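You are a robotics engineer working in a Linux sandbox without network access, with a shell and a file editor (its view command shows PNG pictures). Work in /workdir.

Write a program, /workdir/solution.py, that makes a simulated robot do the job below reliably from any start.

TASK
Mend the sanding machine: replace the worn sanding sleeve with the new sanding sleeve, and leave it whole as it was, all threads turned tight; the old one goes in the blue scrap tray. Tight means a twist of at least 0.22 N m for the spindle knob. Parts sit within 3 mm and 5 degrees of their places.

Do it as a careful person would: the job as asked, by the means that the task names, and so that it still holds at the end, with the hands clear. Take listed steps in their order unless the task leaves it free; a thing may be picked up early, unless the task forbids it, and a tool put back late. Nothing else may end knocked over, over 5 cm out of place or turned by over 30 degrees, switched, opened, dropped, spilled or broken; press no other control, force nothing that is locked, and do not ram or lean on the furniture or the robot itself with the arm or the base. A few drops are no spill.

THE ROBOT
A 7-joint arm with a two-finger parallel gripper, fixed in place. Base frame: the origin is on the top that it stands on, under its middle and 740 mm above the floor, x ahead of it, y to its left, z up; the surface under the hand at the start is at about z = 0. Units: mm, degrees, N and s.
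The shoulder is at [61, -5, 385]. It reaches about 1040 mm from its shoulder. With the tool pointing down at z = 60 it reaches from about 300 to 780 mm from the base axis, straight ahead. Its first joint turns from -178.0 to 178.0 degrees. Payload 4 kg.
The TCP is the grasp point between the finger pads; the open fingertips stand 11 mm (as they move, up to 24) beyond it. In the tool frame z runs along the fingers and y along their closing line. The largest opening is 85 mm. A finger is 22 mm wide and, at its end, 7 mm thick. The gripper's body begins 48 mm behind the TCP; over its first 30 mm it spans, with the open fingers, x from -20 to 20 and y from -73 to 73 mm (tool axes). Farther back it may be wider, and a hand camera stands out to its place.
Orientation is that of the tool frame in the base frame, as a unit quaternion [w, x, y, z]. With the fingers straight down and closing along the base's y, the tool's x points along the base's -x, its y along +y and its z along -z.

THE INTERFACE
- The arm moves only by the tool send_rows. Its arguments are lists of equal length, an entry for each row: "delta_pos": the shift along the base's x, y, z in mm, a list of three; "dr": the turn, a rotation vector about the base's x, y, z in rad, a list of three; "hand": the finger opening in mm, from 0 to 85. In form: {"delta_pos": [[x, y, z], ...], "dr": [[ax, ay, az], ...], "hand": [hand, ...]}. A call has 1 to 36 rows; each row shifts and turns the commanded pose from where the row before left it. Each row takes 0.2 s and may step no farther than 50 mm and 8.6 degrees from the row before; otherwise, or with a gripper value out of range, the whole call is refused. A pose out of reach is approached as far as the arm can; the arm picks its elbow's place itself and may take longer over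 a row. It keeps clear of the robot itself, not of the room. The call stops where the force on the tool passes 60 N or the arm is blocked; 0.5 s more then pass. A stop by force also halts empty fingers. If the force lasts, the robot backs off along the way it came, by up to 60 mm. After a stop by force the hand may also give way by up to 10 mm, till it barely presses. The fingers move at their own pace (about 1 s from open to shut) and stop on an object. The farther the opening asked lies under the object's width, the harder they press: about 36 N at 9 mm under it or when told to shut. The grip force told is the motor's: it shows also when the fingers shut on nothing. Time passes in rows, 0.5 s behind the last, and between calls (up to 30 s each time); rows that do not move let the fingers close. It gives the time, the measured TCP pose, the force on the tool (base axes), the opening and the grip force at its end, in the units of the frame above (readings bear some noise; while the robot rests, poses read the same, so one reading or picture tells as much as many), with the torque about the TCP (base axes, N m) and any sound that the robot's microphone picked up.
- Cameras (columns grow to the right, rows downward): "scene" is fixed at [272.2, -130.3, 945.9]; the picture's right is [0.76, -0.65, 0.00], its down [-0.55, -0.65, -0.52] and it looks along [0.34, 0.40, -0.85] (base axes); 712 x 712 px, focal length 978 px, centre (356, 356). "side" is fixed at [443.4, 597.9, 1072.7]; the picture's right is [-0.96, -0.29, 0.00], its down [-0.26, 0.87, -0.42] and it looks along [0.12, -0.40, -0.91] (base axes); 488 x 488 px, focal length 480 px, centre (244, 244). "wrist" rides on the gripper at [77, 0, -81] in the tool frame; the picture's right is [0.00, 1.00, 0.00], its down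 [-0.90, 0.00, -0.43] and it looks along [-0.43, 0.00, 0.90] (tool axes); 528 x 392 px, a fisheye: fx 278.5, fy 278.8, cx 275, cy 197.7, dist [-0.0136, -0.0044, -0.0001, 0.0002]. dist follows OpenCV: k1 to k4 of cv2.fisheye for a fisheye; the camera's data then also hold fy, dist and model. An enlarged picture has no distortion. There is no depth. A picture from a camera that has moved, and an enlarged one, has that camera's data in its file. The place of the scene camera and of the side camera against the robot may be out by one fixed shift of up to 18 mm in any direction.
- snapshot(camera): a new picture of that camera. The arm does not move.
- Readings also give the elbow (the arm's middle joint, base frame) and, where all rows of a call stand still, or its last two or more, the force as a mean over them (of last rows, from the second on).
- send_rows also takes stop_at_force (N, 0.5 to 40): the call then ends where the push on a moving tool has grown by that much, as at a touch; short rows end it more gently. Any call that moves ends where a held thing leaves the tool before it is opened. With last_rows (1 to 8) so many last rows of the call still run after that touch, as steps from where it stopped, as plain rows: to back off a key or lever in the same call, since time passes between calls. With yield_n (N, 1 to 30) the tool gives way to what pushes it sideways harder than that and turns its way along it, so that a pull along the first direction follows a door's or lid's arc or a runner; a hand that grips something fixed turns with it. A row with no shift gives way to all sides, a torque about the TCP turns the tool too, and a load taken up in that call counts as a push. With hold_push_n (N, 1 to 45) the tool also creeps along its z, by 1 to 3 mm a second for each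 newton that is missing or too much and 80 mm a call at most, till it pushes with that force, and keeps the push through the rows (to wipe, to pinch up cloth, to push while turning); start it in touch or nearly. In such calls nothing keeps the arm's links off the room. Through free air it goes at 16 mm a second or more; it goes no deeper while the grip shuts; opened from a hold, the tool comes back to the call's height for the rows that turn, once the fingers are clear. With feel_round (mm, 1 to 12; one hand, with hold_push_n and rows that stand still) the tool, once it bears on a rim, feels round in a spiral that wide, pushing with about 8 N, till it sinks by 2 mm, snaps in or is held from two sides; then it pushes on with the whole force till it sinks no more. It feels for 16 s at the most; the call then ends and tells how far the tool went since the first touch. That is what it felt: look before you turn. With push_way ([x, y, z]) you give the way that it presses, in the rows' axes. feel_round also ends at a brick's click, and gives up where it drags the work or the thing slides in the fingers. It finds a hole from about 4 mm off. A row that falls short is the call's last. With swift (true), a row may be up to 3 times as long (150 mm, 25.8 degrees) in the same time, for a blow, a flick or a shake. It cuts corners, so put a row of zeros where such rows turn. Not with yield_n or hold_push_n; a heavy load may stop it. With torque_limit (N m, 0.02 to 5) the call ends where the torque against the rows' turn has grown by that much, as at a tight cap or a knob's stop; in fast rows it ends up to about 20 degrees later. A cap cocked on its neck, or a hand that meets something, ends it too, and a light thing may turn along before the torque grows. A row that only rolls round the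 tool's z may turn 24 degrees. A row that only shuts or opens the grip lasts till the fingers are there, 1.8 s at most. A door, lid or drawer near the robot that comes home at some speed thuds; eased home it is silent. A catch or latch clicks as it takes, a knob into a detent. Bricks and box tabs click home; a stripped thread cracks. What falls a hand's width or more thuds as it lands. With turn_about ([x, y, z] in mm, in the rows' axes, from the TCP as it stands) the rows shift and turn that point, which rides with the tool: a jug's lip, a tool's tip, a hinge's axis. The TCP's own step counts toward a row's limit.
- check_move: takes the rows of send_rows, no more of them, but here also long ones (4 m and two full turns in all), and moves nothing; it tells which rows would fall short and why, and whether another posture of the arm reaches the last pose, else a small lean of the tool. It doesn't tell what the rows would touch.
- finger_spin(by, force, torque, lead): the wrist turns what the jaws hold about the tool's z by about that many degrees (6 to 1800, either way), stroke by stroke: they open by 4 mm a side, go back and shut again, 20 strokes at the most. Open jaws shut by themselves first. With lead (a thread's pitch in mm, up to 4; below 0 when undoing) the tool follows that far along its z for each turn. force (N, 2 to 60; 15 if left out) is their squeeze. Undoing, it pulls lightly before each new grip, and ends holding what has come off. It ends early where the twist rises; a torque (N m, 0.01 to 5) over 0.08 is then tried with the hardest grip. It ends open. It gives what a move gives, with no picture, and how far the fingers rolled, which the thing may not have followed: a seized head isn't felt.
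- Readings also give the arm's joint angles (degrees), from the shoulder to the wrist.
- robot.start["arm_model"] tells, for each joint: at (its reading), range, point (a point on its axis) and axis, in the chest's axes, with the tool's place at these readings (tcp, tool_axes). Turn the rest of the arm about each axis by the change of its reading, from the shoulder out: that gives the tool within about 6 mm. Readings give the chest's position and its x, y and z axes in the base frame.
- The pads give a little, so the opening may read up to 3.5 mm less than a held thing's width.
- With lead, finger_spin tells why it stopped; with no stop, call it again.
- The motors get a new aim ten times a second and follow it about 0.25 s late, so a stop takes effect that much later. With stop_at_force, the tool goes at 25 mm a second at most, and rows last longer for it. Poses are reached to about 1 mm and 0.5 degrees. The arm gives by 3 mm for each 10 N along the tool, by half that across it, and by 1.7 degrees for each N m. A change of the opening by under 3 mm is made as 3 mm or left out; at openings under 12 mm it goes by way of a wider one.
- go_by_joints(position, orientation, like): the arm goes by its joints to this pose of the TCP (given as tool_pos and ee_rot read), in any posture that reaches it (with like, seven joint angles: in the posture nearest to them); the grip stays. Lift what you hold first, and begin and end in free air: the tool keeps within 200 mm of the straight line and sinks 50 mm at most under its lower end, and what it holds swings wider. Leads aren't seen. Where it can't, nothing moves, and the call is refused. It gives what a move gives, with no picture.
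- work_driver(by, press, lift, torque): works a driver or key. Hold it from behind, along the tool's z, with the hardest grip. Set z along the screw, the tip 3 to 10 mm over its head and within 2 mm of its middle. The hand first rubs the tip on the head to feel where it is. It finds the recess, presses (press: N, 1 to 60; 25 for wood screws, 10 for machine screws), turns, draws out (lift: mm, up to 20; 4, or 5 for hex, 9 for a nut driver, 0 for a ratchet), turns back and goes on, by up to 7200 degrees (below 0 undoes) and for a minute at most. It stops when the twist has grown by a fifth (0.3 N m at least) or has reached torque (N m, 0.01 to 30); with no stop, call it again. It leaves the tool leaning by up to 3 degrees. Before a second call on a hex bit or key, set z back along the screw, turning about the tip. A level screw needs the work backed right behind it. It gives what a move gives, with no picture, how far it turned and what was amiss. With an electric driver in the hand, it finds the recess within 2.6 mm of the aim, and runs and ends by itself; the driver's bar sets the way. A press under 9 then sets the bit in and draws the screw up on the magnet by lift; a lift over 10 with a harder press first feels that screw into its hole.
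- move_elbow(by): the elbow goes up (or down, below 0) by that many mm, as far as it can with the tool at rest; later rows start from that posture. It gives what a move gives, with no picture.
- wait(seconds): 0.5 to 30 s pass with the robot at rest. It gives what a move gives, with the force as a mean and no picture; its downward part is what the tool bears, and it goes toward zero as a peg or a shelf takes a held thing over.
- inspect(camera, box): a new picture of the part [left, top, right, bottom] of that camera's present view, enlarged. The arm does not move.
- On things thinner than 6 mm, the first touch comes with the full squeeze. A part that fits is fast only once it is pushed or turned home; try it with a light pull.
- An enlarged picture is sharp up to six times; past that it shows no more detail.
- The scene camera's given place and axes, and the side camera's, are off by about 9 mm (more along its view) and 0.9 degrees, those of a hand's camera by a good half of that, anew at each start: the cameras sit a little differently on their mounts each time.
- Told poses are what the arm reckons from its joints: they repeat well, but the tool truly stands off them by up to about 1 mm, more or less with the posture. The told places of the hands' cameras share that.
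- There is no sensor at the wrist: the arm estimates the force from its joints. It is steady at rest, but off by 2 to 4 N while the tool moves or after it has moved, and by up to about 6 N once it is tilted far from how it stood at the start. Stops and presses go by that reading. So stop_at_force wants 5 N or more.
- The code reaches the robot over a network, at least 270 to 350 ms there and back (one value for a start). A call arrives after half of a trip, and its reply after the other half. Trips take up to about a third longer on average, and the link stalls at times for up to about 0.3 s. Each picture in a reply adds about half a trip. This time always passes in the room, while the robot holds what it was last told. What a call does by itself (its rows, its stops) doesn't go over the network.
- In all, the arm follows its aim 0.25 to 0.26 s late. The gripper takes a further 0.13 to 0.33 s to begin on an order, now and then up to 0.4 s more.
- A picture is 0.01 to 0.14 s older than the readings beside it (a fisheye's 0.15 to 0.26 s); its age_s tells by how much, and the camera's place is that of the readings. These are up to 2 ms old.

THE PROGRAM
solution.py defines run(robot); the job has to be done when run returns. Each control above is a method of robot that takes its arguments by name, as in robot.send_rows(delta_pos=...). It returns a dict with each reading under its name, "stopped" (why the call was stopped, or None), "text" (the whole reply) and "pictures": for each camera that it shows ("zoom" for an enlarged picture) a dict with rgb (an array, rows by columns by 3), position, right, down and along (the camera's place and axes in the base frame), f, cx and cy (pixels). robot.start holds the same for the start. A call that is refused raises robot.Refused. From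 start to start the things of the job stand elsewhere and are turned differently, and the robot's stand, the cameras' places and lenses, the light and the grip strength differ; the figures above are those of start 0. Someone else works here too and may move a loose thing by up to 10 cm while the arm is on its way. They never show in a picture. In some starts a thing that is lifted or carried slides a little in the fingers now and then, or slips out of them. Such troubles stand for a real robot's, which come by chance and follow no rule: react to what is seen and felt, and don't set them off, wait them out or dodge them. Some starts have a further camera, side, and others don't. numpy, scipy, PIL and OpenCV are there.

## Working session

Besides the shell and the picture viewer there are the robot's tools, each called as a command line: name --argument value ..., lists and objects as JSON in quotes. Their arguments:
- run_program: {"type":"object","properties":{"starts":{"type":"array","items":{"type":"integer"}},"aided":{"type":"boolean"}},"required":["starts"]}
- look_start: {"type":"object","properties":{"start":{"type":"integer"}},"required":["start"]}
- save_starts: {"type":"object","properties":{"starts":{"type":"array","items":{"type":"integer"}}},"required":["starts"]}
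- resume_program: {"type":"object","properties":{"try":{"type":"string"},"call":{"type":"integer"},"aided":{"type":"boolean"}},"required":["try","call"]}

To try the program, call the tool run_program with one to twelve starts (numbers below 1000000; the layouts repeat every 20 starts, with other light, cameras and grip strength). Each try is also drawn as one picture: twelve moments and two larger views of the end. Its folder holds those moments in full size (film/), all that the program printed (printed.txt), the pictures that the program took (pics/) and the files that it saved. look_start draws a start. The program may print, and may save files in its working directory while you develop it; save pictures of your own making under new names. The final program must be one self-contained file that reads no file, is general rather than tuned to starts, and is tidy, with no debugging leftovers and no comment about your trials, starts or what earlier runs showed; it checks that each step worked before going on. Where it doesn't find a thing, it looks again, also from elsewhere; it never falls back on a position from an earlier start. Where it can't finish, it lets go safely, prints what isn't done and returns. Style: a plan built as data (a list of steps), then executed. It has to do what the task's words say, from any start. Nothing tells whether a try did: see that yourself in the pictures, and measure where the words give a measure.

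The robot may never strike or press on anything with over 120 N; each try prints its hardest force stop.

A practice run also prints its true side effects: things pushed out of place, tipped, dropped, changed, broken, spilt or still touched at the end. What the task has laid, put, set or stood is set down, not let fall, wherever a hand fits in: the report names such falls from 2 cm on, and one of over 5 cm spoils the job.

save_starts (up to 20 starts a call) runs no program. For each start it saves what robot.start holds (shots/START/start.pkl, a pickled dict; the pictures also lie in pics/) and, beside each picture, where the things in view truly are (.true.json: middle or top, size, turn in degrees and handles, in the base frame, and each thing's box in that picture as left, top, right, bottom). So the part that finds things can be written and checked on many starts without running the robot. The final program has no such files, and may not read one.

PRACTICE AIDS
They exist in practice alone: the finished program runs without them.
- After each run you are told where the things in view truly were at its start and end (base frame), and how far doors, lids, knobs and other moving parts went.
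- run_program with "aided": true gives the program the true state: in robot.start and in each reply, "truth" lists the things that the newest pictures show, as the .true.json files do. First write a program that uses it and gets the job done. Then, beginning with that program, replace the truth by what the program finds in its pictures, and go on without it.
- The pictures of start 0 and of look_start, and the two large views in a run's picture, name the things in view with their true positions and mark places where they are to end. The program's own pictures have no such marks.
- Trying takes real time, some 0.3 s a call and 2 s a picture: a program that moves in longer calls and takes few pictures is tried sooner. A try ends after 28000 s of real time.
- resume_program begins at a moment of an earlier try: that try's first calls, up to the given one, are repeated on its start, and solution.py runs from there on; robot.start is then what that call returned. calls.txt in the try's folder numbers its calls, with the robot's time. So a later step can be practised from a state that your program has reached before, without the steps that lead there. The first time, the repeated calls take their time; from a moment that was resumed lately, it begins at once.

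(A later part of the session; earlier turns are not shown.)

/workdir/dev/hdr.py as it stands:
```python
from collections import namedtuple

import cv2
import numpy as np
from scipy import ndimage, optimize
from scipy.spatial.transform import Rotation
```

```bash
cd /workdir && cut -c1-230 runs/011_start48/log.txt | head -250
```

```text
1 go_b jump<find_machine<_run_code t7.3 [192.4, -439.9, 399.9] sw-0 F[-1.0, -1.3, 0.3] M-0.14 o85.1 g0.0 q7 12.5
2 snap look<find_machine<_run_code
      T new sanding sleeve [103.0, -237.0, 38.0] yaw -179.0 tilt 0
      T clamping washer [57.0, -523.0, 170.0] yaw 135.0 tilt 0
      T spindle knob [57.0, -523.0, 187.0] yaw 135.0 tilt 0
      T worn sanding sleeve [57.0, -523.0, 124.0] yaw 135.0 tilt 0
      T bobbin scrap [275.0, -615.0, 4.0] yaw 114.0 tilt None
      T blue scrap tray [275.0, -615.0, 18.0] yaw 114.0 tilt 0
3 send move<travel<overview<measure_machine t9.9 [52.1, -493.3, 329.7] sw0 F[-1.5, -1.0, 1.1] M0.11 o85.1 g0.1 q7 17.1
4 snap look<overview<measure_machine
5 send move<measure_machine t12.3 [52.2, -520.8, 290.4] sw0 F[-0.8, 1.1, 0.8] M-0.09 o85.1 g0.1 q7 10.0
6 insp look<sight_spindle<measure_machine
    = calibrate [[[-0.0, 1.25, -2.69], [-0.06, 0.05, 0.03]], [54.07, -519.96, -0.12], 0.01]
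7 send move<measure_machine t16.8 [54.1, -519.8, 240.4] sw120 F[1.7, 0.7, 0.6] M0.1 o85.1 g0.0 q7 112.7
8 insp look<sight_spindle<measure_machine
    = calibrate [[[-1.76, -1.55, -3.89], [0.1, 0.0, 0.1]], [56.39, -523.59, -0.1], 0.12]
9 send move<measure_machine t21.3 [57.8, -523.2, 240.5] sw-0 F[-2.6, 0.2, 1.5] M-0.11 o85.1 g0.1 q7 11.0
10 insp look<sight_spindle<measure_machine
    = calibrate [[[-1.64, -1.62, -3.85], [0.07, -0.04, 0.19]], [56.33, -523.62, -0.1], 0.19]
11 send move<measure_machine t25.8 [57.4, -522.8, 240.3] sw-120 F[-1.4, 2.5, 1.4] M-0.03 o85.1 g0.2 q7 -91.4
12 insp look<sight_spindle<measure_machine
    = calibrate [[[-1.95, -1.54, -3.75], [0.11, 0.04, 0.13]], [56.38, -523.64, -0.1], 0.21]
    = find_tray [[276.02, -615.71, 0.0], 114.3]
    = spot [[101.03, -237.03, 0.0], [0.0, 0.0, 1.0], None]
13 send move<travel<grasp_fitted_knob<unscrew_knob t28.5 [57.1, -523.2, 235.4] sw-141 F[-1.0, -0.9, 2.8] M0.0 o54.4 g0.0 q7 -109.1
14 send feel<grasp_fitted_knob<unscrew_knob t30.8 [57.2, -523.1, 203.4] sw-141 F[0.5, 0.6, 3.6] M-0.01 o54.4 g0.1 q7 -107.4
15 insp look<sight_spindle<unscrew_knob
    = calibrate [[[-2.04, -1.47, -3.68], [0.12, 0.06, 0.17]], [56.36, -523.6, -0.1], 0.21]
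16 send settle<unscrew_knob t32.5 [57.1, -523.1, 203.5] sw-141 F[0.5, 0.5, 3.6] M0.0 o54.4 g0.1 q7 -107.4
17 send settle<unscrew_knob t33.6 [56.0, -523.3, 202.3] sw-141 F[-0.5, 0.9, 4.3] M-0.01 o54.4 g0.1 q7 -107.3
18 send settle<unscrew_knob t34.7 [56.1, -523.2, 203.4] sw-141 F[-0.5, 0.4, 4.3] M-0.14 o54.4 g0.1 q7 -107.3
19 send settle<unscrew_knob t35.8 [56.5, -524.1, 202.3] sw-141 F[-0.2, -0.3, 4.1] M0.03 o54.4 g0.0 q7 -107.4
20 send grip<close_on<unscrew_knob t37.5 [56.8, -523.7, 203.3] sw-141 F[1.5, 1.2, 4.8] M-0.07 o35.2 g43.0 q7 -107.3
21 send unscrew_knob<_run_code t42.9 [56.4, -523.8, 204.3] sw150 F[1.5, 0.3, -10.5] M-0.2 o35.2 g42.4 q7 113.9
22 send regrip<unscrew_knob t49.8 [56.9, -523.6, 204.3] sw-150 F[0.6, 2.6, 2.0] M-0.23 o35.2 g42.5 q7 -104.1
23 send unscrew_knob<_run_code t55.2 [56.3, -524.3, 205.5] sw150 F[2.8, -1.8, -10.5] M-0.15 o35.2 g42.4 q7 114.0
24 send regrip<unscrew_knob t62.4 [56.4, -523.4, 205.7] sw-150 F[0.9, 0.5, 1.1] M-0.15 o35.2 g42.9 q7 -103.8
25 send unscrew_knob<_run_code t67.7 [56.5, -524.0, 206.9] sw150 F[2.0, -1.8, -9.1] M0.0 o35.2 g43.2 q7 114.3
26 send regrip<unscrew_knob t75.0 [56.9, -524.1, 206.7] sw-150 F[-1.3, 2.6, 2.1] M-0.08 o35.2 g42.8 q7 -103.7
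27 send unscrew_knob<_run_code t80.3 [56.2, -524.1, 208.0] sw150 F[1.4, 0.2, -12.5] M-0.15 o35.2 g42.8 q7 114.4
28 send regrip<unscrew_knob t87.7 [57.0, -523.7, 208.0] sw-150 F[2.6, 1.9, 1.1] M-0.07 o35.2 g42.8 q7 -104.2
29 send unscrew_knob<_run_code t93.0 [56.2, -524.1, 208.7] sw150 F[2.1, -0.8, -12.1] M-0.14 o35.2 g42.9 q7 114.5
30 send regrip<unscrew_knob t100.3 [57.0, -524.2, 209.2] sw-150 F[0.6, 1.3, 1.1] M-0.21 o35.2 g42.7 q7 -105.0
31 send unscrew_knob<_run_code t105.8 [56.2, -524.7, 210.3] sw150 F[-2.0, -2.5, -12.3] M-0.11 o35.2 g42.8 q7 118.1
32 send regrip<unscrew_knob t113.1 [56.7, -523.7, 210.2] sw-150 F[1.2, 0.2, 1.5] M-0.13 o35.2 g42.4 q7 -102.7
33 send unscrew_knob<_run_code t118.5 [56.2, -524.2, 211.4] sw150 F[0.6, -1.3, -13.3] M-0.09 o35.2 g42.9 q7 114.7
34 send regrip<unscrew_knob t126.2 [57.2, -524.0, 212.3] sw-150 F[0.7, 1.8, 0.3] M-0.24 o35.2 g43.4 q7 -105.3
35 send unscrew_knob<_run_code t131.7 [56.0, -523.7, 218.1] sw150 F[1.3, -0.1, -0.9] M-0.25 o35.2 g42.6 q7 119.0
36 send move<unscrew_knob t133.1 [56.5, -523.6, 239.6] sw150 F[1.7, -0.4, -1.5] M-0.17 o35.2 g43.0 q7 120.2
37 send move<rise_to<travel<park<park_knob t134.2 [56.3, -524.0, 244.3] sw150 F[1.5, -0.3, -0.7] M-0.26 o35.2 g43.1 q7 120.5
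38 send move<travel<park<park_knob t140.8 [-19.1, -530.1, 244.9] sw-82 F[0.1, 0.1, 2.7] M-0.19 o35.2 g42.3 q7 -77.7
39 send move<travel<park<park_knob t142.3 [-18.7, -530.1, 125.1] sw-82 F[0.2, 0.5, 2.4] M-0.27 o35.2 g43.3 q7 -78.2
40 send feel<lower_to<park<park_knob t145.4 [-18.6, -530.0, 113.2] sw-82 F[-0.6, 0.7, 2.8] M-0.07 o35.2 g42.7 q7 -78.0 stopped in row 10: the force on the tool changed by as much as was asked; the commanded po
    = lower_to 0.16
41 send grip<let_go<park<park_knob t147.0 [-18.6, -530.1, 113.2] sw-82 F[-0.7, 0.3, 2.0] M-0.06 o54.1 g0.0 q7 -78.0
42 send move<let_go<park<park_knob t148.2 [-19.4, -529.8, 158.5] sw-82 F[-0.2, -1.6, 0.1] M-0.28 o54.1 g0.1 q7 -77.3
43 insp look<look_at<park<park_knob
      T spindle knob [-18.0, -530.0, 95.0] yaw 126.0 tilt 0
    = spot [[-18.69, -529.79, 84.0], [0.0, 0.0, 1.0], 7.0]
44 send move<rise_to<travel<remove_washer t150.0 [-18.4, -529.5, 233.6] sw-82 F[-1.0, 0.5, 1.0] M-0.27 o54.1 g0.0 q7 -77.7
45 send move<travel<remove_washer t153.0 [57.4, -521.7, 234.5] sw-0 F[-1.5, 0.9, 1.1] M-0.18 o46.1 g0.1 q7 -9.3
46 insp look<look_at<remove_washer
    = find_washer [[55.56, -523.6, 164.0], 0.86]
    = spot [[55.56, -523.6, 164.0], [0.0, 0.0, 1.0], None]
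47 send feel<remove_washer t156.4 [57.5, -522.1, 192.0] sw-0 F[-0.8, 1.5, 1.9] M-0.11 o46.1 g0.0 q7 -10.4
48 send settle<remove_washer t157.4 [55.7, -523.9, 193.7] sw-0 F[-1.5, 1.4, 0.9] M-0.2 o46.1 g0.1 q7 -10.2
49 send settle<remove_washer t158.4 [55.9, -523.8, 193.6] sw-0 F[-1.5, 1.4, 1.0] M-0.2 o46.1 g0.1 q7 -10.2
50 send settle<remove_washer t159.5 [55.3, -522.9, 192.3] sw-0 F[-1.0, -0.1, 0.9] M-0.12 o46.1 g0.0 q7 -10.2
51 send settle<remove_washer t160.6 [55.5, -523.3, 193.3] sw-0 F[-1.5, 0.2, 0.0] M-0.08 o46.1 g0.1 q7 -10.2
52 send grip<close_on<remove_washer t162.2 [55.9, -523.1, 193.3] sw-0 F[-0.5, 0.6, 0.7] M-0.03 o25.0 g42.7 q7 -10.1
53 send move<remove_washer t164.1 [55.6, -523.3, 231.3] sw-0 F[-0.3, -0.1, 0.5] M-0.41 o25.0 g42.5 q7 -9.4
54 send move<rise_to<travel<park<remove_washer t165.2 [56.0, -523.5, 241.9] sw-0 F[1.1, 0.2, -2.2] M-0.19 o25.0 g42.6 q7 -9.0
55 send move<travel<park<remove_washer t168.3 [134.4, -513.7, 242.3] sw81 F[-1.4, 1.0, -0.3] M-0.32 o25.0 g43.0 q7 59.3
56 send move<travel<park<remove_washer t169.8 [135.1, -513.8, 122.3] sw81 F[0.0, 2.0, 0.5] M-0.05 o25.0 g43.2 q7 53.0
57 send feel<lower_to<park<remove_washer t172.3 [134.8, -513.8, 113.2] sw81 F[0.7, 3.3, 2.8] M-0.17 o25.0 g42.8 q7 52.7 stopped in row 8: the force on the tool changed by as much as was asked; the commanded pos
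    = lower_to -0.1
58 send grip<let_go<park<remove_washer t174.0 [134.7, -513.8, 113.2] sw81 F[0.6, 3.2, 2.4] M-0.17 o46.1 g0.1 q7 52.7
59 send move<let_go<park<remove_washer t175.1 [134.2, -513.4, 158.5] sw81 F[-3.0, -0.6, 1.2] M-0.27 o45.4 g0.1 q7 55.2
60 insp look<look_at<park<remove_washer
      T clamping washer [135.0, -513.0, 90.0] yaw -138.0 tilt 0
    = find_washer [[135.75, -513.03, 84.0], 0.82]
    = spot [[135.75, -513.03, 84.0], [0.0, 0.0, 1.0], None]
61 send move<rise_to<travel<pull_worn_sleeve t176.9 [134.6, -513.0, 233.6] sw81 F[-2.5, 0.8, 0.6] M-0.43 o45.4 g0.0 q7 58.6
62 send move<travel<pull_worn_sleeve t180.5 [57.8, -521.7, 232.6] sw-1 F[-2.4, -2.2, -0.6] M-0.03 o63.7 g0.0 q7 -10.5
63 send move<travel<pull_worn_sleeve t181.6 [57.9, -522.3, 229.8] sw-0 F[-0.4, -2.4, 0.3] M-0.04 o63.7 g0.1 q7 -10.7
64 send move<pull_worn_sleeve t182.7 [57.3, -522.2, 192.7] sw-0 F[-2.5, -1.2, 0.4] M0.22 o63.7 g0.0 q7 -12.2
65 send feel<pull_worn_sleeve t185.1 [57.8, -522.0, 153.6] sw-0 F[-0.4, -0.5, 0.7] M0.09 o63.7 g0.1 q7 -12.8
66 send settle<pull_worn_sleeve t186.2 [56.3, -523.0, 153.7] sw-0 F[0.2, -1.2, -0.4] M-0.17 o63.7 g0.0 q7 -12.7
67 send grip<close_on<pull_worn_sleeve t188.4 [56.4, -522.9, 153.9] sw-0 F[0.2, -1.2, -0.1] M-0.17 o42.2 g25.6 q7 -12.7
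68 send move<pull_worn_sleeve t191.8 [56.7, -523.2, 278.9] sw-0 F[-2.1, -1.0, 0.2] M-0.1 o42.2 g24.8 q7 -9.0
    = best_attitude [-65.85, 24.93]
69 send move<scrap_worn_sleeve t193.7 [200.0, -581.7, 278.6] sw5 F[-0.7, 1.5, 0.2] M-0.25 o42.2 g25.3 q7 -5.7
70 send move<scrap_worn_sleeve t195.1 [277.0, -614.5, 180.8] sw-0 F[-1.1, 0.6, 2.0] M-0.14 o42.2 g24.6 q7 -15.5
71 snap look<scrap_worn_sleeve<_run_code
      T rubber drum [57.0, -524.0, 125.0] yaw 135.0 tilt 0
      T worn sanding sleeve [277.0, -614.0, 151.0] yaw 153.0 tilt 0
    = find_tray [[274.59, -618.3, 0.0], 114.37]
72 send move<scrap_worn_sleeve t197.6 [276.7, -613.8, 84.9] sw-0 F[-2.0, -0.2, 0.8] M0.16 o42.2 g24.5 q7 -18.1
73 send feel<lower_to<scrap_worn_sleeve t200.7 [277.4, -614.5, 72.1] sw-0 F[-1.2, 0.0, 0.4] M0.06 o42.2 g25.0 q7 -18.2 stopped in row 10: the force on the tool changed by as much as was asked; the commanded po
    = lower_to 0.2
74 send grip<let_go<scrap_worn_sleeve t202.3 [277.1, -613.6, 72.1] sw-0 F[-1.1, -0.6, -0.2] M-0.03 o64.3 g0.0 q7 -18.2
75 send move<let_go<scrap_worn_sleeve t203.6 [276.8, -613.1, 141.7] sw-0 F[-2.8, -1.9, 0.0] M-0.05 o64.3 g0.1 q7 -15.7
76 snap look<scrap_worn_sleeve<_run_code
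      T worn sanding sleeve [277.0, -614.0, 42.0] yaw 153.0 tilt 0
77 send move<scrap_worn_sleeve t205.8 [200.0, -581.4, 234.9] sw5 F[-0.3, -1.6, 0.5] M-0.19 o64.3 g0.1 q7 -5.9
    = best_attitude [np.int64(290), -20]
78 send move<travel<pick_up<fit_over_spindle<fit_new_sleeve t208.5 [101.8, -235.9, 233.7] sw-4 F[-0.4, -0.4, 1.7] M-0.2 o64.3 g0.0 q7 -8.1
79 send move<travel<pick_up<fit_over_spindle<fit_new_sleeve t210.1 [101.5, -235.6, 131.2] sw-4 F[-2.2, 3.3, 0.0] M-0.18 o64.3 g0.1 q7 -16.6
80 insp look<look_at<pick_up<fit_over_spindle<fit_new_sleeve
    = spot [[102.3, -237.36, 0.0], [0.0, 0.0, 1.0], None]
81 send move<pick_up<fit_over_spindle<fit_new_sleeve t211.7 [102.2, -235.8, 105.8] sw-4 F[0.1, 2.0, 0.9] M0.09 o64.3 g0.1 q7 -18.2
82 send feel<pick_up<fit_over_spindle<fit_new_sleeve t214.2 [103.0, -236.2, 67.6] sw-4 F[-1.0, 0.7, 0.1] M-0.09 o64.3 g0.0 q7 -20.2
83 send settle<pick_up<fit_over_spindle<fit_new_sleeve t215.2 [103.5, -237.2, 67.8] sw-4 F[-0.4, 0.9, 0.5] M-0.07 o64.3 g0.1 q7 -20.1
84 send settle<pick_up<fit_over_spindle<fit_new_sleeve t216.3 [102.1, -237.4, 67.8] sw-3 F[-0.7, 1.0, 0.0] M-0.06 o64.3 g0.0 q7 -20.0
85 insp look<look_at<pick_up<fit_over_spindle<fit_new_sleeve
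    = spot [[102.26, -236.78, 0.0], [0.0, 0.0, 1.0], None]
86 send grip<close_on<pick_up<fit_over_spindle<fit_new_sleeve t219.0 [102.2, -237.5, 68.1] sw-3 F[-0.8, 0.9, 0.3] M-0.07 o42.2 g24.4 q7 -20.0
87 insp look<pick_up<fit_over_spindle<fit_new_sleeve
      T new sanding sleeve [102.0, -237.0, 38.0] yaw -179.0 tilt 0
    = fit_held_sleeve [[[101.53, -236.64, -0.02], [0.03, -0.0, 1.0], None], 0.75]
    = measure_hold True hand [[22.92, 0.8, 64.07], [-0.33, -0.03, -0.94], None]
88 send move<rise_to<travel<line_up t221.5 [101.6, -236.5, 281.4] sw-3 F[-0.1, 0.3, -0.4] M-0.28 o41.9 g23.8 q7 -5.0
89 send move<travel<line_up<fit_over_spindle t223.8 [58.2, -522.1, 280.1] sw-0 F[0.6, 0.8, 0.6] M-0.04 o41.9 g23.3 q7 -3.3
90 send move<travel<line_up<fit_over_spindle t224.8 [58.2, -522.0, 272.4] sw-0 F[0.9, 0.2, 0.7] M-0.04 o41.9 g23.1 q7 -3.5
91 insp look<line_up<fit_over_spindle<fit_new_sleeve
      T new sanding sleeve [59.0, -524.0, 243.0] yaw 172.0 tilt 0
    = fit_held_sleeve [[[57.45, -523.3, 204.25], [0.01, 0.03, 1.0], None], 0.71]
    = measure_hold True hand [[24.61, 1.17, 63.71], [-0.36, -0.01, -0.93], None]
    = line_up [[56.42, -523.61, 84.0], -83.86]
92 send move<centre_at<fit_over_spindle<fit_new_sleeve t226.9 [58.3, -521.7, 238.5] sw-0 F[-1.0, 2.1, 1.9] M-0.06 o41.9 g23.4 q7 -3.7
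93 send settle<centre_at<fit_over_spindle<fit_new_sleeve t228.0 [57.7, -523.2, 239.0] sw-0 F[-1.0, 2.1, 2.5] M-0.14 o41.9 g22.9 q7 -3.6
94 send feel<lower_to<fit_over_spindle<fit_new_sleeve t232.6 [57.1, -522.4, 177.3] sw-0 F[-2.3, 1.2, 0.1] M-0.33 o41.6 g22.8 q7 -4.3 stopped in row 19: the force on the tool changed by as much as was asked; the commanded po
95 send feel<lower_to<fit_over_spindle<fit_new_sleeve t234.4 [57.0, -522.4, 173.0] sw-0 F[-0.9, 0.9, 0.4] M0.0 o41.6 g22.7 q7 -4.2 stopped in row 5: the force on the tool changed by as much as was asked; the commanded pos
96 send feel<lower_to<fit_over_spindle<fit_new_sleeve t236.7 [56.8, -522.7, 154.3] sw-0 F[-2.5, 6.8, 9.9] M-0.03 o41.6 g22.8 q7 -4.3
    = lower_to -0.0
97 send grip<let_go<fit_over_spindle<fit_new_sleeve t238.8 [56.8, -522.6, 154.4] sw-0 F[0.2, 2.4, 1.3] M-0.07 o64.0 g0.1 q7 -4.2
98 send move<let_go<fit_over_spindle<fit_new_sleeve t240.1 [57.7, -523.6, 236.1] sw-0 F[0.4, 1.2, 1.6] M-0.32 o64.0 g0.1 q7 -2.9
99 insp look<fit_new_sleeve<_run_code
      T rubber drum [57.0, -523.0, 125.0] yaw 132.0 tilt 0
      T new sanding sleeve [57.0, -523.0, 124.0] yaw 173.0 tilt 0
    = best_attitude [np.int64(320), 0]
100 send move<travel<pick_up<fit_over_spindle<fit_washer t243.1 [135.7, -512.2, 234.5] sw35 F[-1.3, -0.6, 2.0] M-0.15 o46.1 g0.0 q7 22.9
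101 send move<travel<pick_up<fit_over_spindle<fit_washer t244.3 [136.4, -511.8, 151.5] sw35 F[-0.2, 1.8, 2.5] M-0.14 o46.1 g0.1 q7 19.2
102 insp look<look_at<pick_up<fit_over_spindle<fit_washer
    = find_washer [[134.95, -513.83, 84.0], 0.92]
    = spot [[134.95, -513.83, 84.0], [0.0, 0.0, 1.0], None]
103 send move<pick_up<fit_over_spindle<fit_washer t246.0 [135.6, -512.8, 126.9] sw35 F[1.6, 1.4, 0.2] M-0.11 o46.1 g0.1 q7 18.6
104 send feel<pick_up<fit_over_spindle<fit_washer t247.5 [135.3, -512.6, 113.4] sw35 F[0.4, 0.1, 1.5] M-0.03 o46.1 g0.1 q7 18.2
105 send settle<pick_up<fit_over_spindle<fit_washer t248.5 [135.7, -513.5, 114.0] sw35 F[0.1, -0.5, 1.6] M-0.24 o46.1 g0.1 q7 18.2
106 send settle<pick_up<fit_over_spindle<fit_washer t249.7 [134.5, -513.9, 113.8] sw35 F[0.3, -0.3, 2.0] M-0.24 o46.1 g0.0 q7 18.3
107 send settle<pick_up<fit_over_spindle<fit_washer t250.7 [134.8, -513.8, 112.8] sw35 F[-0.1, -0.3, 2.5] M-0.12 o46.1 g0.1 q7 18.3
108 insp look<look_at<pick_up<fit_over_spindle<fit_washer
    = find_washer [[134.75, -513.83, 84.0], 0.88]
    = spot [[134.75, -513.83, 84.0], [0.0, 0.0, 1.0], None]
109 send grip<close_on<pick_up<fit_over_spindle<fit_washer t252.9 [134.8, -513.9, 113.1] sw35 F[-0.1, -0.3, 2.9] M-0.11 o25.6 g42.7 q7 18.3
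110 insp look<pick_up<fit_over_spindle<fit_washer
      T clamping washer [135.0, -514.0, 90.0] yaw -138.0 tilt 0
    = find_washer [[134.14, -513.03, 83.52], 0.74]
    = measure_hold True hand [[-0.61, 0.38, 29.1], [-0.0, -0.01, -1.0], None]
111 send move<rise_to<travel<line_up t255.0 [135.0, -512.9, 242.7] sw35 F[-1.7, 1.6, -0.2] M-0.22 o25.6 g42.7 q7 22.8
112 send move<travel<line_up<fit_over_spindle t257.0 [57.2, -523.1, 243.2] sw-1 F[-1.8, -0.5, 0.6] M-0.02 o25.0 g42.5 q7 -6.0
113 send move<travel<line_up<fit_over_spindle t258.1 [57.0, -523.5, 234.4] sw-1 F[-2.5, -0.7, 1.4] M0.08 o25.0 g42.7 q7 -6.1
114 insp look<line_up<fit_over_spindle<fit_washer
      T clamping washer [57.0, -523.0, 212.0] yaw 168.0 tilt 1
    = find_washer [[56.85, -521.96, 205.16], 0.75]
    = measure_hold True hand [[-1.01, 0.34, 29.1], [-0.0, -0.01, -1.0], None]
    = line_up [[56.44, -523.82, 84.0], -83.86]
115 send move<centre_at<fit_over_spindle<fit_washer t259.8 [57.1, -523.9, 224.7] sw-1 F[-0.5, 0.9, 0.0] M-0.23 o25.0 g42.6 q7 -6.2
116 send settle<centre_at<fit_over_spindle<fit_washer t260.9 [57.3, -524.4, 224.3] sw-1 F[0.4, 1.2, -0.3] M-0.39 o25.0 g43.2 q7 -6.2
117 send settle<centre_at<fit_over_spindle<fit_washer t261.9 [57.3, -524.4, 224.4] sw-1 F[0.4, 1.2, -0.2] M-0.39 o25.0 g42.6 q7 -6.3
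118 send settle<centre_at<fit_over_spindle<fit_washer t262.9 [56.3, -524.7, 224.4] sw-0 F[-0.1, 1.0, -0.3] M-0.11 o25.0 g42.6 q7 -6.1
119 send settle<centre_at<fit_over_spindle<fit_washer t264.0 [56.4, -524.7, 224.4] sw-0 F[-0.1, 1.0, -0.3] M-0.11 o25.0 g42.6 q7 -6.1
120 send feel<lower_to<fit_over_spindle<fit_washer t267.1 [56.6, -523.9, 193.0] sw-0 F[-0.3, 0.4, 0.8] M-0.17 o25.0 g42.5 q7 -6.6 stopped in row 10: the force on the tool changed by as much as was asked; the commanded po
    = lower_to -0.1
121 send grip<let_go<fit_over_spindle<fit_washer t268.7 [56.9, -525.0, 192.8] sw-1 F[-0.6, 0.1, 0.7] M-0.16 o46.1 g0.2 q7 -6.7
122 send move<let_go<fit_over_spindle<fit_washer t269.8 [56.9, -524.5, 235.4] sw-1 F[-2.0, -1.5, 0.6] M-0.19 o45.4 g0.0 q7 -5.3
123 insp look<look_at<fit_washer
      T clamping washer [57.0, -524.0, 170.0] yaw 168.0 tilt 0
    = find_washer [[57.16, -524.0, 164.0], 0.85]
    = spot [[57.16, -524.0, 164.0], [0.0, 0.0, 1.0], None]
    = best_attitude [187.0, 0]
124 send move<travel<pick_up<start_knob t273.5 [-19.0, -529.4, 232.9] sw-81 F[1.0, 1.3, 1.5] M-0.05 o53.8 g0.2 q7 -71.8
125 send move<travel<pick_up<start_knob t274.9 [-19.6, -529.4, 160.6] sw-81 F[-0.9, -0.1, 0.4] M-0.17 o53.8 g0.1 q7 -71.9
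126 insp look<look_at<pick_up<start_knob
    = spot [[-18.57, -529.95, 84.0], [0.0, 0.0, 1.0], 7.0]
127 send move<pick_up<start_knob t276.5 [-19.0, -529.6, 136.3] sw-81 F[-1.1, 0.0, -0.4] M-0.12 o53.8 g0.2 q7 -71.6
128 send feel<pick_up<start_knob t278.4 [-18.9, -529.0, 110.2] sw-81 F[-2.4, -1.4, 1.2] M-0.1 o53.8 g0.1 q7 -71.2
129 send settle<pick_up<start_knob t279.5 [-18.8, -529.1, 110.9] sw-81 F[-2.5, -1.4, 1.2] M-0.11 o53.8 g0.1 q7 -71.2
130 send settle<pick_up<start_knob t280.6 [-18.7, -530.3, 110.7] sw-81 F[-2.7, -1.0, 1.4] M-0.24 o53.8 g0.1 q7 -71.2
131 insp look<look_at<pick_up<start_knob
    = spot [[-18.47, -529.49, 84.0], [0.0, 0.0, 1.0], 1.5]
132 send grip<close_on<pick_up<start_knob t283.0 [-18.7, -530.2, 110.8] sw-81 F[-2.6, -0.9, 1.7] M-0.24 o35.2 g43.2 q7 -71.2
133 insp look<pick_up<start_knob
      T spindle knob [-18.0, -530.0, 95.0] yaw 127.0 tilt 1
    = measure_hold True hand [[-0.23, 0.38, 26.8], [-0.0, -0.0, -1.0], None]
134 send move<rise_to<travel<line_up t285.0 [-18.7, -529.9, 240.1] sw-81 F[0.5, -0.8, -1.0] M-0.05 o35.2 g42.5 q7 -72.5
135 send move<travel<line_up<start_knob t291.7 [56.7, -521.2, 239.6] sw150 F[-0.5, 0.4, 1.0] M-0.2 o35.2 g42.4 q7 123.7
136 send move<travel<line_up<start_knob t292.7 [56.9, -521.4, 230.4] sw150 F[-0.3, 1.0, 1.6] M0.01 o35.2 g42.9 q7 123.2
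137 insp look<line_up<start_knob
      T spindle knob [57.0, -521.0, 223.0] yaw 6.0 tilt 0
    = measure_hold False hand [[-0.23, 0.38, 26.8], [-0.0, -0.0, -1.0], None]
!! start the knob on its thread: the spindle knob sits askew in the fingers
138 insp look<line_up<start_knob
    = measure_hold False hand [[-0.23, 0.38, 26.8], [-0.0, -0.0, -1.0], None]
!! start the knob on its thread: the spindle knob sits askew in the fingers
!! Not done: start the knob on its thread; tighten the knob; check the machine
```

```bash
cd /workdir && ls runs/011_start48/pics | tail -8; cut -c1-230 runs/011_start40/log.txt | sed -n '/pick_up<fit_over_spindle<fit_new/,$p' | grep -v settle | head -150
```

```text
163_zoom.json
163_zoom.png
165_zoom.json
165_zoom.png
170_zoom.json
170_zoom.png
171_zoom.json
171_zoom.png
80 send move<travel<pick_up<fit_over_spindle<fit_new_sleeve t214.8 [333.6, 188.0, 231.8] sw0 F[-1.4, -1.3, -1.1] M-0.2 o64.3 g0.0 q7 -20.7
81 send move<travel<pick_up<fit_over_spindle<fit_new_sleeve t216.2 [332.9, 187.8, 130.2] sw0 F[-0.9, -1.2, -0.8] M-0.05 o64.3 g0.0 q7 -32.9
82 insp look<look_at<pick_up<fit_over_spindle<fit_new_sleeve
    = spot [[332.1, 181.81, 0.0], [0.0, 0.0, 1.0], None]
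83 send move<pick_up<fit_over_spindle<fit_new_sleeve t217.7 [334.2, 181.2, 105.4] sw1 F[-0.5, 1.6, -0.6] M-0.01 o64.3 g0.0 q7 -34.4
84 send feel<pick_up<fit_over_spindle<fit_new_sleeve t220.2 [334.3, 181.7, 66.7] sw1 F[-1.1, -0.6, -0.6] M-0.1 o64.3 g0.1 q7 -36.3
86 insp look<look_at<pick_up<fit_over_spindle<fit_new_sleeve
    = spot [[331.91, 181.81, 0.0], [0.0, 0.0, 1.0], None]
87 send grip<close_on<pick_up<fit_over_spindle<fit_new_sleeve t224.6 [332.1, 181.9, 68.3] sw1 F[-0.9, -0.1, -1.4] M-0.14 o42.4 g17.1 q7 -36.5
88 insp look<pick_up<fit_over_spindle<fit_new_sleeve
    = fit_held_sleeve [[[330.96, 181.56, -2.23], [-0.03, -0.02, 1.0], None], 1.0]
    = measure_hold True hand [[-1.68, 0.55, 70.2], [-0.03, -0.0, -1.0], None]
89 send move<rise_to<travel<line_up t227.0 [332.7, 181.8, 282.2] sw1 F[-2.3, 0.6, -3.0] M-0.19 o42.4 g16.7 q7 -15.4
90 send move<travel<line_up<fit_over_spindle t229.2 [599.0, 128.5, 282.2] sw-0 F[-2.1, -0.6, -1.9] M-0.17 o42.4 g17.0 q7 -11.9
91 send move<travel<line_up<fit_over_spindle t230.2 [599.1, 127.7, 273.5] sw-0 F[-3.0, -0.2, -2.0] M-0.06 o42.4 g17.0 q7 -12.2
92 insp look<line_up<fit_over_spindle<fit_new_sleeve
      T rubber drum [594.0, 128.0, 125.0] yaw -135.0 tilt 0
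      T new sanding sleeve [598.0, 129.0, 243.0] yaw 116.0 tilt 2
    = fit_held_sleeve [[[595.97, 127.59, 202.66], [-0.03, -0.0, 1.0], None], 0.92]
    = measure_hold True hand [[-1.28, 0.69, 70.66], [-0.05, -0.0, -1.0], None]
    = line_up [[593.75, 126.65, 84.0], 12.05]
93 send move<centre_at<fit_over_spindle<fit_new_sleeve t232.3 [600.1, 127.9, 240.1] sw-0 F[-0.7, -0.5, -1.2] M-0.06 o42.4 g17.3 q7 -12.4
98 send feel<lower_to<fit_over_spindle<fit_new_sleeve t238.6 [600.1, 128.2, 228.9] sw-0 F[-0.5, 1.1, -2.2] M-0.03 o42.0 g16.5 q7 -12.8 stopped in row 6: the force on the tool changed by as much as was asked; the commanded pos
99 send feel<lower_to<fit_over_spindle<fit_new_sleeve t240.7 [599.4, 128.0, 215.6] sw-0 F[-1.2, -1.7, -0.2] M-0.02 o42.4 g16.5 q7 -12.7 stopped in row 7: the force on the tool changed by as much as was asked; the commanded pos
100 send feel<lower_to<fit_over_spindle<fit_new_sleeve t242.3 [599.8, 128.3, 215.1] sw-0 F[-0.9, -1.1, -2.3] M-0.03 o42.4 g17.3 q7 -12.9 stopped in row 4: the force on the tool changed by as much as was asked; the commanded pos
    = lower_to 58.59
101 send move<fit_over_spindle<fit_new_sleeve t244.5 [600.0, 128.3, 275.4] sw-0 F[0.3, -0.7, -0.6] M-0.25 o42.0 g17.0 q7 -11.3
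102 send move<travel<line_up<fit_over_spindle t245.5 [600.1, 128.3, 275.2] sw-0 F[0.3, -0.6, -0.6] M-0.25 o42.0 g16.6 q7 -11.3
103 insp look<line_up<fit_over_spindle<fit_new_sleeve
      T rubber drum [594.0, 127.0, 125.0] yaw -133.0 tilt 0
      T new sanding sleeve [598.0, 129.0, 246.0] yaw 115.0 tilt 7
    = fit_held_sleeve [[[591.76, 126.96, 204.65], [0.04, 0.02, 1.0], None], 0.94]
    = measure_hold True hand [[-4.63, 0.92, 70.86], [-0.01, -0.01, -1.0], None]
    = line_up [[593.6, 126.4, 84.0], 12.05]
104 send move<centre_at<fit_over_spindle<fit_new_sleeve t247.5 [600.2, 128.6, 241.8] sw-0 F[-1.3, 0.7, -1.8] M-0.18 o42.0 g16.7 q7 -12.2
109 send feel<lower_to<fit_over_spindle<fit_new_sleeve t254.7 [598.7, 127.2, 212.4] sw-0 F[-1.1, -1.1, -0.9] M-0.2 o42.0 g16.5 q7 -12.7 stopped in row 11: the force on the tool changed by as much as was asked; the commanded po
110 send feel<lower_to<fit_over_spindle<fit_new_sleeve t256.2 [598.9, 127.2, 212.2] sw-0 F[-1.2, -0.9, -0.9] M-0.21 o42.0 g16.5 q7 -12.7 stopped in row 4: the force on the tool changed by as much as was asked; the commanded pos
    = lower_to 55.35
111 send move<fit_over_spindle<fit_new_sleeve t258.4 [599.9, 128.5, 275.8] sw-0 F[-2.6, -0.7, -0.6] M-0.27 o42.0 g16.8 q7 -11.2
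112 send move<travel<line_up<fit_over_spindle t259.5 [600.9, 128.9, 275.1] sw-0 F[-2.1, -0.6, -2.8] M-0.24 o42.0 g17.0 q7 -11.2
113 insp look<line_up<fit_over_spindle<fit_new_sleeve
      T new sanding sleeve [599.0, 130.0, 246.0] yaw 115.0 tilt 6
    = fit_held_sleeve [[[594.11, 127.76, 204.19], [0.04, 0.01, 1.0], None], 0.95]
    = measure_hold True hand [[-6.59, 0.83, 70.62], [0.04, -0.01, -1.0], None]
    = line_up [[593.58, 126.44, 84.0], 12.05]
114 send move<centre_at<fit_over_spindle<fit_new_sleeve t261.5 [599.2, 129.0, 242.1] sw-0 F[-1.7, -0.6, -0.5] M-0.17 o42.0 g16.6 q7 -12.5
117 send feel<lower_to<fit_over_spindle<fit_new_sleeve t265.7 [598.5, 128.1, 228.1] sw-0 F[0.0, -1.2, 0.5] M-0.1 o42.0 g16.8 q7 -12.7 stopped in row 7: the force on the tool changed by as much as was asked; the commanded pos
118 send feel<lower_to<fit_over_spindle<fit_new_sleeve t268.2 [598.0, 127.7, 211.5] sw-0 F[-1.4, -2.1, -1.4] M-0.09 o42.0 g16.6 q7 -12.9 stopped in row 8: the force on the tool changed by as much as was asked; the commanded pos
119 send feel<lower_to<fit_over_spindle<fit_new_sleeve t269.8 [598.1, 127.7, 211.2] sw-0 F[-2.2, -2.7, -1.9] M-0.11 o42.0 g16.7 q7 -12.9 stopped in row 4: the force on the tool changed by as much as was asked; the commanded pos
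    = lower_to 54.37
120 send move<fit_over_spindle<fit_new_sleeve t272.1 [599.0, 128.5, 276.0] sw-0 F[-0.8, 0.1, -1.5] M-0.22 o42.0 g16.2 q7 -11.2
121 send move<travel<line_up<fit_over_spindle t273.1 [599.2, 128.3, 275.4] sw-0 F[-0.9, 0.1, -1.6] M-0.22 o42.0 g16.7 q7 -11.2
122 insp look<line_up<fit_over_spindle<fit_new_sleeve
      T new sanding sleeve [599.0, 129.0, 247.0] yaw 114.0 tilt 6
    = fit_held_sleeve [[[593.39, 127.6, 204.82], [0.04, 0.01, 1.0], None], 0.98]
    = measure_hold True hand [[-8.73, 0.68, 70.4], [0.08, -0.01, -1.0], None]
    = line_up [[593.47, 126.84, 84.0], 12.05]
123 send move<centre_at<fit_over_spindle<fit_new_sleeve t275.0 [598.9, 127.6, 242.2] sw-0 F[-2.7, -1.1, -1.3] M-0.1 o42.0 g16.6 q7 -12.2
126 send feel<lower_to<fit_over_spindle<fit_new_sleeve t279.3 [596.8, 127.6, 227.5] sw-0 F[-1.7, 1.0, -0.6] M-0.28 o42.0 g16.4 q7 -12.5 stopped in row 7: the force on the tool changed by as much as was asked; the commanded pos
127 send feel<lower_to<fit_over_spindle<fit_new_sleeve t281.7 [597.1, 127.5, 211.6] sw-0 F[-1.4, -1.2, -2.7] M-0.07 o42.0 g17.0 q7 -13.1 stopped in row 8: the force on the tool changed by as much as was asked; the commanded pos
128 send feel<lower_to<fit_over_spindle<fit_new_sleeve t283.3 [597.3, 127.5, 211.3] sw-0 F[-0.9, -1.3, -2.0] M-0.07 o42.0 g17.4 q7 -13.1 stopped in row 4: the force on the tool changed by as much as was asked; the commanded pos
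    = lower_to 54.4
129 send move<fit_over_spindle<fit_new_sleeve t285.6 [598.0, 128.4, 276.1] sw-0 F[-0.3, -2.0, -1.3] M-0.15 o42.0 g16.3 q7 -11.3
!! fit the new sleeve: the new sleeve does not go onto the spindle
130 send move<travel<line_up<fit_over_spindle t286.7 [598.0, 128.4, 275.6] sw-0 F[-0.5, -2.1, -1.4] M-0.15 o42.0 g16.1 q7 -11.3
131 insp look<line_up<fit_over_spindle<fit_new_sleeve
      T new sanding sleeve [598.0, 129.0, 248.0] yaw 114.0 tilt 6
    = fit_held_sleeve [[[592.81, 127.41, 205.86], [0.06, 0.02, 1.0], None], 1.0]
    = measure_hold True hand [[-11.35, 0.88, 69.12], [0.14, -0.01, -0.99], None]
    = line_up [[593.58, 126.89, 84.0], 12.05]
132 send move<centre_at<fit_over_spindle<fit_new_sleeve t288.6 [597.1, 128.3, 240.8] sw-0 F[-2.0, -1.2, -1.5] M-0.07 o42.0 g16.6 q7 -12.7
135 send feel<lower_to<fit_over_spindle<fit_new_sleeve t293.0 [596.3, 127.7, 226.8] sw-0 F[-2.3, -1.9, -2.1] M-0.19 o42.0 g16.4 q7 -13.0 stopped in row 7: the force on the tool changed by as much as was asked; the commanded pos
136 send feel<lower_to<fit_over_spindle<fit_new_sleeve t295.3 [595.4, 127.6, 210.9] sw-0 F[-0.3, -3.2, -2.5] M-0.1 o42.0 g17.5 q7 -13.9 stopped in row 8: the force on the tool changed by as much as was asked; the commanded pos
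137 send feel<lower_to<fit_over_spindle<fit_new_sleeve t296.9 [595.8, 127.6, 210.8] sw-0 F[1.2, -3.8, -1.8] M-0.11 o42.0 g16.9 q7 -13.5 stopped in row 4: the force on the tool changed by as much as was asked; the commanded pos
    = lower_to 54.77
138 send move<fit_over_spindle<fit_new_sleeve t299.2 [597.3, 128.5, 275.8] sw-0 F[-1.9, -2.8, -2.9] M-0.21 o42.0 g16.9 q7 -11.6
139 send move<travel<line_up<fit_over_spindle t300.2 [597.0, 128.3, 275.4] sw-0 F[-2.0, -2.7, -2.8] M-0.22 o42.0 g16.1 q7 -11.6
140 insp look<line_up<fit_over_spindle<fit_new_sleeve
    = fit_held_sleeve [[[592.9, 127.33, 206.25], [0.06, 0.02, 1.0], None], 1.0]
    = measure_hold True hand [[-14.02, 0.77, 67.62], [0.2, -0.01, -0.98], None]
    = line_up [[593.52, 126.8, 84.0], 12.05]
141 send move<centre_at<fit_over_spindle<fit_new_sleeve t302.2 [594.6, 127.7, 240.3] sw-0 F[-1.6, -3.0, -2.6] M-0.15 o42.0 g16.6 q7 -13.1
146 send feel<lower_to<fit_over_spindle<fit_new_sleeve t308.4 [593.8, 127.0, 226.0] sw-0 F[-1.1, -1.9, -2.1] M-0.17 o42.0 g16.5 q7 -13.5 stopped in row 6: the force on the tool changed by as much as was asked; the commanded pos
147 send feel<lower_to<fit_over_spindle<fit_new_sleeve t311.2 [593.3, 126.7, 202.9] sw-0 F[-1.6, -0.7, -2.6] M-0.15 o42.0 g16.3 q7 -14.5 stopped in row 9: the force on the tool changed by as much as was asked; the commanded pos
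148 send feel<lower_to<fit_over_spindle<fit_new_sleeve t312.8 [593.2, 126.8, 200.8] sw-0 F[-3.5, -1.0, -1.3] M-0.16 o42.0 g16.8 q7 -14.6 stopped in row 4: the force on the tool changed by as much as was asked; the commanded pos
    = lower_to 45.74
149 send move<fit_over_spindle<fit_new_sleeve t315.2 [595.3, 128.0, 274.4] sw-0 F[-0.5, -0.3, -1.4] M-0.2 o42.0 g16.9 q7 -12.0
150 send move<travel<line_up<fit_over_spindle t316.2 [595.3, 127.8, 274.3] sw-0 F[-0.5, -0.3, -1.4] M-0.21 o42.0 g17.0 q7 -12.0
151 insp look<line_up<fit_over_spindle<fit_new_sleeve
      T new sanding sleeve [598.0, 129.0, 247.0] yaw 113.0 tilt 4
    = fit_held_sleeve [[[594.43, 127.89, 207.29], [0.06, 0.01, 1.0], None], 0.99]
    = measure_hold True hand [[-15.02, 0.8, 65.15], [0.27, -0.0, -0.96], None]
    = line_up [[593.66, 127.07, 84.0], 12.05]
152 send move<centre_at<fit_over_spindle<fit_new_sleeve t318.4 [592.8, 127.3, 238.1] sw-0 F[-2.8, -0.8, -1.0] M-0.08 o42.0 g17.2 q7 -14.6
156 send feel<lower_to<fit_over_spindle<fit_new_sleeve t326.9 [590.5, 126.2, 150.5] sw-0 F[-3.8, -4.8, 7.4] M-0.07 o42.0 g16.6 q7 -17.7
    = lower_to -2.27
157 send grip<let_go<fit_over_spindle<fit_new_sleeve t329.4 [590.3, 126.3, 150.5] sw-0 F[-0.5, -0.6, -1.8] M-0.09 o64.3 g0.0 q7 -17.7
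158 send move<let_go<fit_over_spindle<fit_new_sleeve t330.6 [589.8, 127.0, 233.6] sw-0 F[-2.4, 0.1, -2.8] M-0.2 o64.3 g0.0 q7 -14.4
159 insp look<fit_new_sleeve<_run_code
      T rubber drum [594.0, 128.0, 125.0] yaw -134.0 tilt 0
      T new sanding sleeve [594.0, 128.0, 124.0] yaw 113.0 tilt 0
    = best_attitude [np.int64(50), 0]
160 send move<travel<pick_up<fit_over_spindle<fit_washer t333.3 [580.4, 204.9, 232.6] sw30 F[-0.8, -1.2, -0.2] M-0.19 o46.4 g0.0 q7 14.7
161 send move<travel<pick_up<fit_over_spindle<fit_washer t334.6 [580.3, 205.2, 150.1] sw30 F[0.5, -0.9, -1.7] M-0.16 o46.4 g0.1 q7 12.8
162 insp look<look_at<pick_up<fit_over_spindle<fit_washer
    = find_washer [[578.45, 205.1, 84.0], 0.94]
    = spot [[578.45, 205.1, 84.0], [0.0, 0.0, 1.0], None]
163 send move<pick_up<fit_over_spindle<fit_washer t336.1 [580.7, 205.6, 125.4] sw30 F[-2.1, 0.0, -2.3] M-0.1 o46.4 g0.0 q7 12.2
164 send feel<pick_up<fit_over_spindle<fit_washer t337.5 [580.4, 204.8, 112.1] sw30 F[-0.8, -0.4, -0.9] M-0.04 o46.4 g0.0 q7 12.0
167 insp look<look_at<pick_up<fit_over_spindle<fit_washer
    = find_washer [[577.85, 203.9, 84.0], 0.92]
    = spot [[577.85, 203.9, 84.0], [0.0, 0.0, 1.0], None]
168 send grip<close_on<pick_up<fit_over_spindle<fit_washer t342.1 [578.5, 204.8, 112.7] sw30 F[-0.9, -0.1, -2.2] M-0.08 o25.9 g30.3 q7 11.9
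169 insp look<pick_up<fit_over_spindle<fit_washer
    = find_washer [[577.56, 203.99, 83.75], 0.76]
    = measure_hold True hand [[-1.85, 0.45, 28.7], [-0.0, 0.0, -1.0], None]
170 send move<rise_to<travel<line_up t344.1 [578.2, 204.8, 241.0] sw30 F[-3.3, -3.2, -1.1] M-0.17 o25.9 g29.9 q7 14.5
171 send move<travel<line_up<fit_over_spindle t346.0 [597.4, 127.0, 241.2] sw0 F[-2.2, -0.4, -2.9] M-0.18 o25.9 g30.2 q7 -9.8
172 send move<travel<line_up<fit_over_spindle t347.0 [597.4, 127.4, 231.2] sw0 F[-1.9, 0.3, -1.6] M-0.08 o25.9 g30.3 q7 -9.8
173 insp look<line_up<fit_over_spindle<fit_washer
      T clamping washer [597.0, 129.0, 207.0] yaw -83.0 tilt 2
    = find_washer [[597.39, 127.82, 202.64], 0.7]
    = measure_hold True hand [[-0.24, 0.59, 28.7], [-0.0, 0.0, -1.0], None]
    = line_up [[593.73, 126.58, 84.0], 12.05]
174 send move<centre_at<fit_over_spindle<fit_washer t348.7 [595.8, 127.7, 221.6] sw0 F[-1.7, 0.3, -1.3] M-0.08 o25.9 g29.6 q7 -10.0
177 send feel<lower_to<fit_over_spindle<fit_washer t353.8 [594.7, 126.8, 195.0] sw0 F[-3.3, -0.5, -0.7] M-0.08 o25.6 g29.9 q7 -10.7 stopped in row 9: the force on the tool changed by as much as was asked; the commanded pos
178 send feel<lower_to<fit_over_spindle<fit_washer t355.4 [594.8, 126.8, 195.0] sw0 F[-1.6, -0.1, -1.1] M-0.09 o25.6 g29.6 q7 -10.7 stopped in row 3: the force on the tool changed by as much as was asked; the commanded pos
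    = lower_to 2.31
179 send grip<let_go<fit_over_spindle<fit_washer t357.0 [594.0, 127.8, 194.9] sw-0 F[0.1, -0.7, -0.4] M-0.16 o45.6 g0.1 q7 -10.8
180 send move<let_go<fit_over_spindle<fit_washer t358.1 [593.6, 126.7, 234.6] sw0 F[-4.4, -0.5, -2.1] M-0.21 o45.6 g0.0 q7 -9.9
181 insp look<look_at<fit_washer
      T clamping washer [594.0, 128.0, 170.0] yaw -84.0 tilt 0
    = find_washer [[593.19, 127.31, 164.0], 0.85]
    = spot [[593.19, 127.31, 164.0], [0.0, 0.0, 1.0], None]
    = best_attitude [282.0, 0]
182 send move<travel<pick_up<start_knob t361.7 [613.0, 51.7, 232.8] sw-83 F[-1.5, 0.0, -0.8] M-0.23 o54.8 g0.1 q7 -78.2
183 send move<travel<pick_up<start_knob t363.1 [612.6, 51.4, 160.1] sw-83 F[-1.8, -0.1, -0.5] M-0.12 o54.8 g0.0 q7 -77.1
184 insp look<look_at<pick_up<start_knob
    = spot [[611.38, 51.32, 84.0], [0.0, 0.0, 1.0], 42.0]
185 send move<pick_up<start_knob t364.6 [613.4, 52.1, 135.3] sw-83 F[-2.0, -1.3, -0.8] M-0.08 o54.8 g0.0 q7 -77.5
186 send feel<pick_up<start_knob t366.4 [613.1, 51.7, 110.4] sw-83 F[-2.6, 0.4, -1.1] M0.03 o54.8 g0.0 q7 -77.2
189 insp look<look_at<pick_up<start_knob
    = spot [[610.41, 51.39, 84.0], [0.0, 0.0, 1.0], 45.5]
190 send grip<close_on<pick_up<start_knob t370.9 [611.1, 51.6, 111.2] sw-83 F[-0.6, -0.4, 0.3] M-0.04 o35.2 g29.8 q7 -77.4
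191 insp look<pick_up<start_knob
    = measure_hold True hand [[-0.71, 0.44, 27.2], [0.0, 0.0, -1.0], None]
192 send move<rise_to<travel<line_up t372.8 [611.2, 51.0, 239.7] sw-83 F[0.9, 1.4, -1.9] M-0.13 o35.2 g30.2 q7 -78.4
193 send move<travel<line_up<start_knob t379.4 [593.8, 126.9, 239.7] sw150 F[-2.2, 1.1, 0.1] M-0.09 o35.2 g30.2 q7 120.5
194 send move<travel<line_up<start_knob t380.4 [593.6, 126.9, 230.3] sw150 F[-2.1, 0.7, -0.9] M-0.04 o35.2 g30.3 q7 120.0
195 insp look<line_up<start_knob
```

```bash
cd /workdir && cat dev/mont.py; cat dev/lib.py; python3 dev/mont.py /tmp/m.png 4 420 runs/011_start48/pics/163_zoom.png runs/011_start48/pics/165_zoom.png runs/011_start48/pics/170_zoom.png runs/011_start48/film/$(ls runs/011_start48/film | tail -1); ls runs/011_start48/film; ls runs/011_start48/pics | grep png | tr '\n' ' '
```

```text
import sys
from PIL import Image, ImageDraw
def mont(files, out, cols=3, size=520):
    rows=(len(files)+cols-1)//cols
    im=Image.new('RGB',(cols*size,rows*size))
    for i,f in enumerate(files):
        a=Image.open(f).convert('RGB'); s=size/max(a.size)
        a=a.resize((int(a.size[0]*s),int(a.size[1]*s)),Image.LANCZOS)
        ImageDraw.Draw(a).text((3,3),'/'.join(f.split('/')[-3:]),fill=(255,255,0))
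        im.paste(a,((i%cols)*size,(i//cols)*size))
    im.save(out)
if __name__=='__main__':
    mont(sys.argv[4:],sys.argv[1],int(sys.argv[2]),int(sys.argv[3]))
import glob, pickle, json, time, os
for f in ['dev/hdr.py','src/_const.py']+sorted(glob.glob('/workdir/src/[a-z]_*.py')):
    exec(compile(open(os.path.join('/workdir',f)).read(), f, 'exec'))
np.set_printoptions(precision=2, suppress=True, linewidth=170)
def T(tr, name):
    return next((t for t in tr if name in t['name']), None)
def loadpic(path):
    d=json.load(open(path.replace('.png','.json'))); d['rgb']=cv2.imread(path)[...,::-1].copy(); return d
def trueS(t):
    k=np.array(t['centre'][:2]); y=np.radians(round(t['yaw']/45)*45)
    M=np.array([[np.cos(y),np.sin(y)],[-np.sin(y),np.cos(y)]])
    return np.append(M.T@(np.round(M@k/10)*10),0)
def overlay(v, box=None, lines=(), dots=(), size=400):
    im=np.clip(v.rgb,0,255).astype(np.uint8)
    if box is None: box=(0,0,im.shape[1],im.shape[0])
    x0,y0,x1,y1=[int(b) for b in box]; x0=max(x0,0); y0=max(y0,0)
    im=im[y0:y1,x0:x1]; s=size/max(im.shape[:2]); im=cv2.resize(im,None,fx=s,fy=s,interpolation=cv2.INTER_CUBIC)
    f=lambda p:(((np.asarray(p)-[x0,y0]+.5)*s-.5)*8).astype(np.int32)
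    for l in lines: cv2.polylines(im,[f(l)],True,(0,255,0),1,cv2.LINE_AA,3)
    for dd in dots:
        for p in f(dd): cv2.circle(im,tuple(int(a) for a in p),6,(255,255,0),-1,cv2.LINE_AA,3)
    out=np.zeros((size,size,3),np.uint8); out[:im.shape[0],:im.shape[1]]=im[:size,:size]; return out
def sheet(ims, path='/tmp/a.png', cols=4):
    ims=list(ims); ims+= [np.zeros_like(ims[0])]*(-len(ims)%cols)
    cv2.imwrite(path,np.vstack([np.hstack(ims[i:i+cols]) for i in range(0,len(ims),cols)])[...,::-1])
def hullpx(v,pts): return cv2.convexHull(v.project(pts).astype(np.float32))[:,0]
def getfix(L):
    S=trueS(T(L['truth'],'knob')); sg=[]
    for p in L['pics']:
        if p[0]!='cal': continue
        v=View(p[1]); sg.append((v,find_throat(v,S,14)[1],find_inserts(v,KNOB_TOP,free_depth=True)[0][1]))
    return calibrate(sg,S)
00_0s.png
01_21s.png
02_43s.png
03_62s.png
04_80s.png
05_100s.png
06_133s.png
07_156s.png
08_185s.png
09_219s.png
10_260s.png
11_294s.png
000_scene.png 000_side.png 000_wrist.png 003_wrist.png 005_wrist.png 008_zoom.png 010_zoom.png 013_zoom.png 015_zoom.png 019_zoom.png 063_zoom.png 067_zoom.png 084_zoom.png 097_wrist.png 102_wrist.png 107_zoom.png 112_zoom.png 115_zoom.png 119_zoom.png 128_zoom.png 131_zoom.png 138_zoom.png 140_zoom.png 144_zoom.png 154_zoom.png 158_zoom.png 163_zoom.png 165_zoom.png 170_zoom.png 171_zoom.png 
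```

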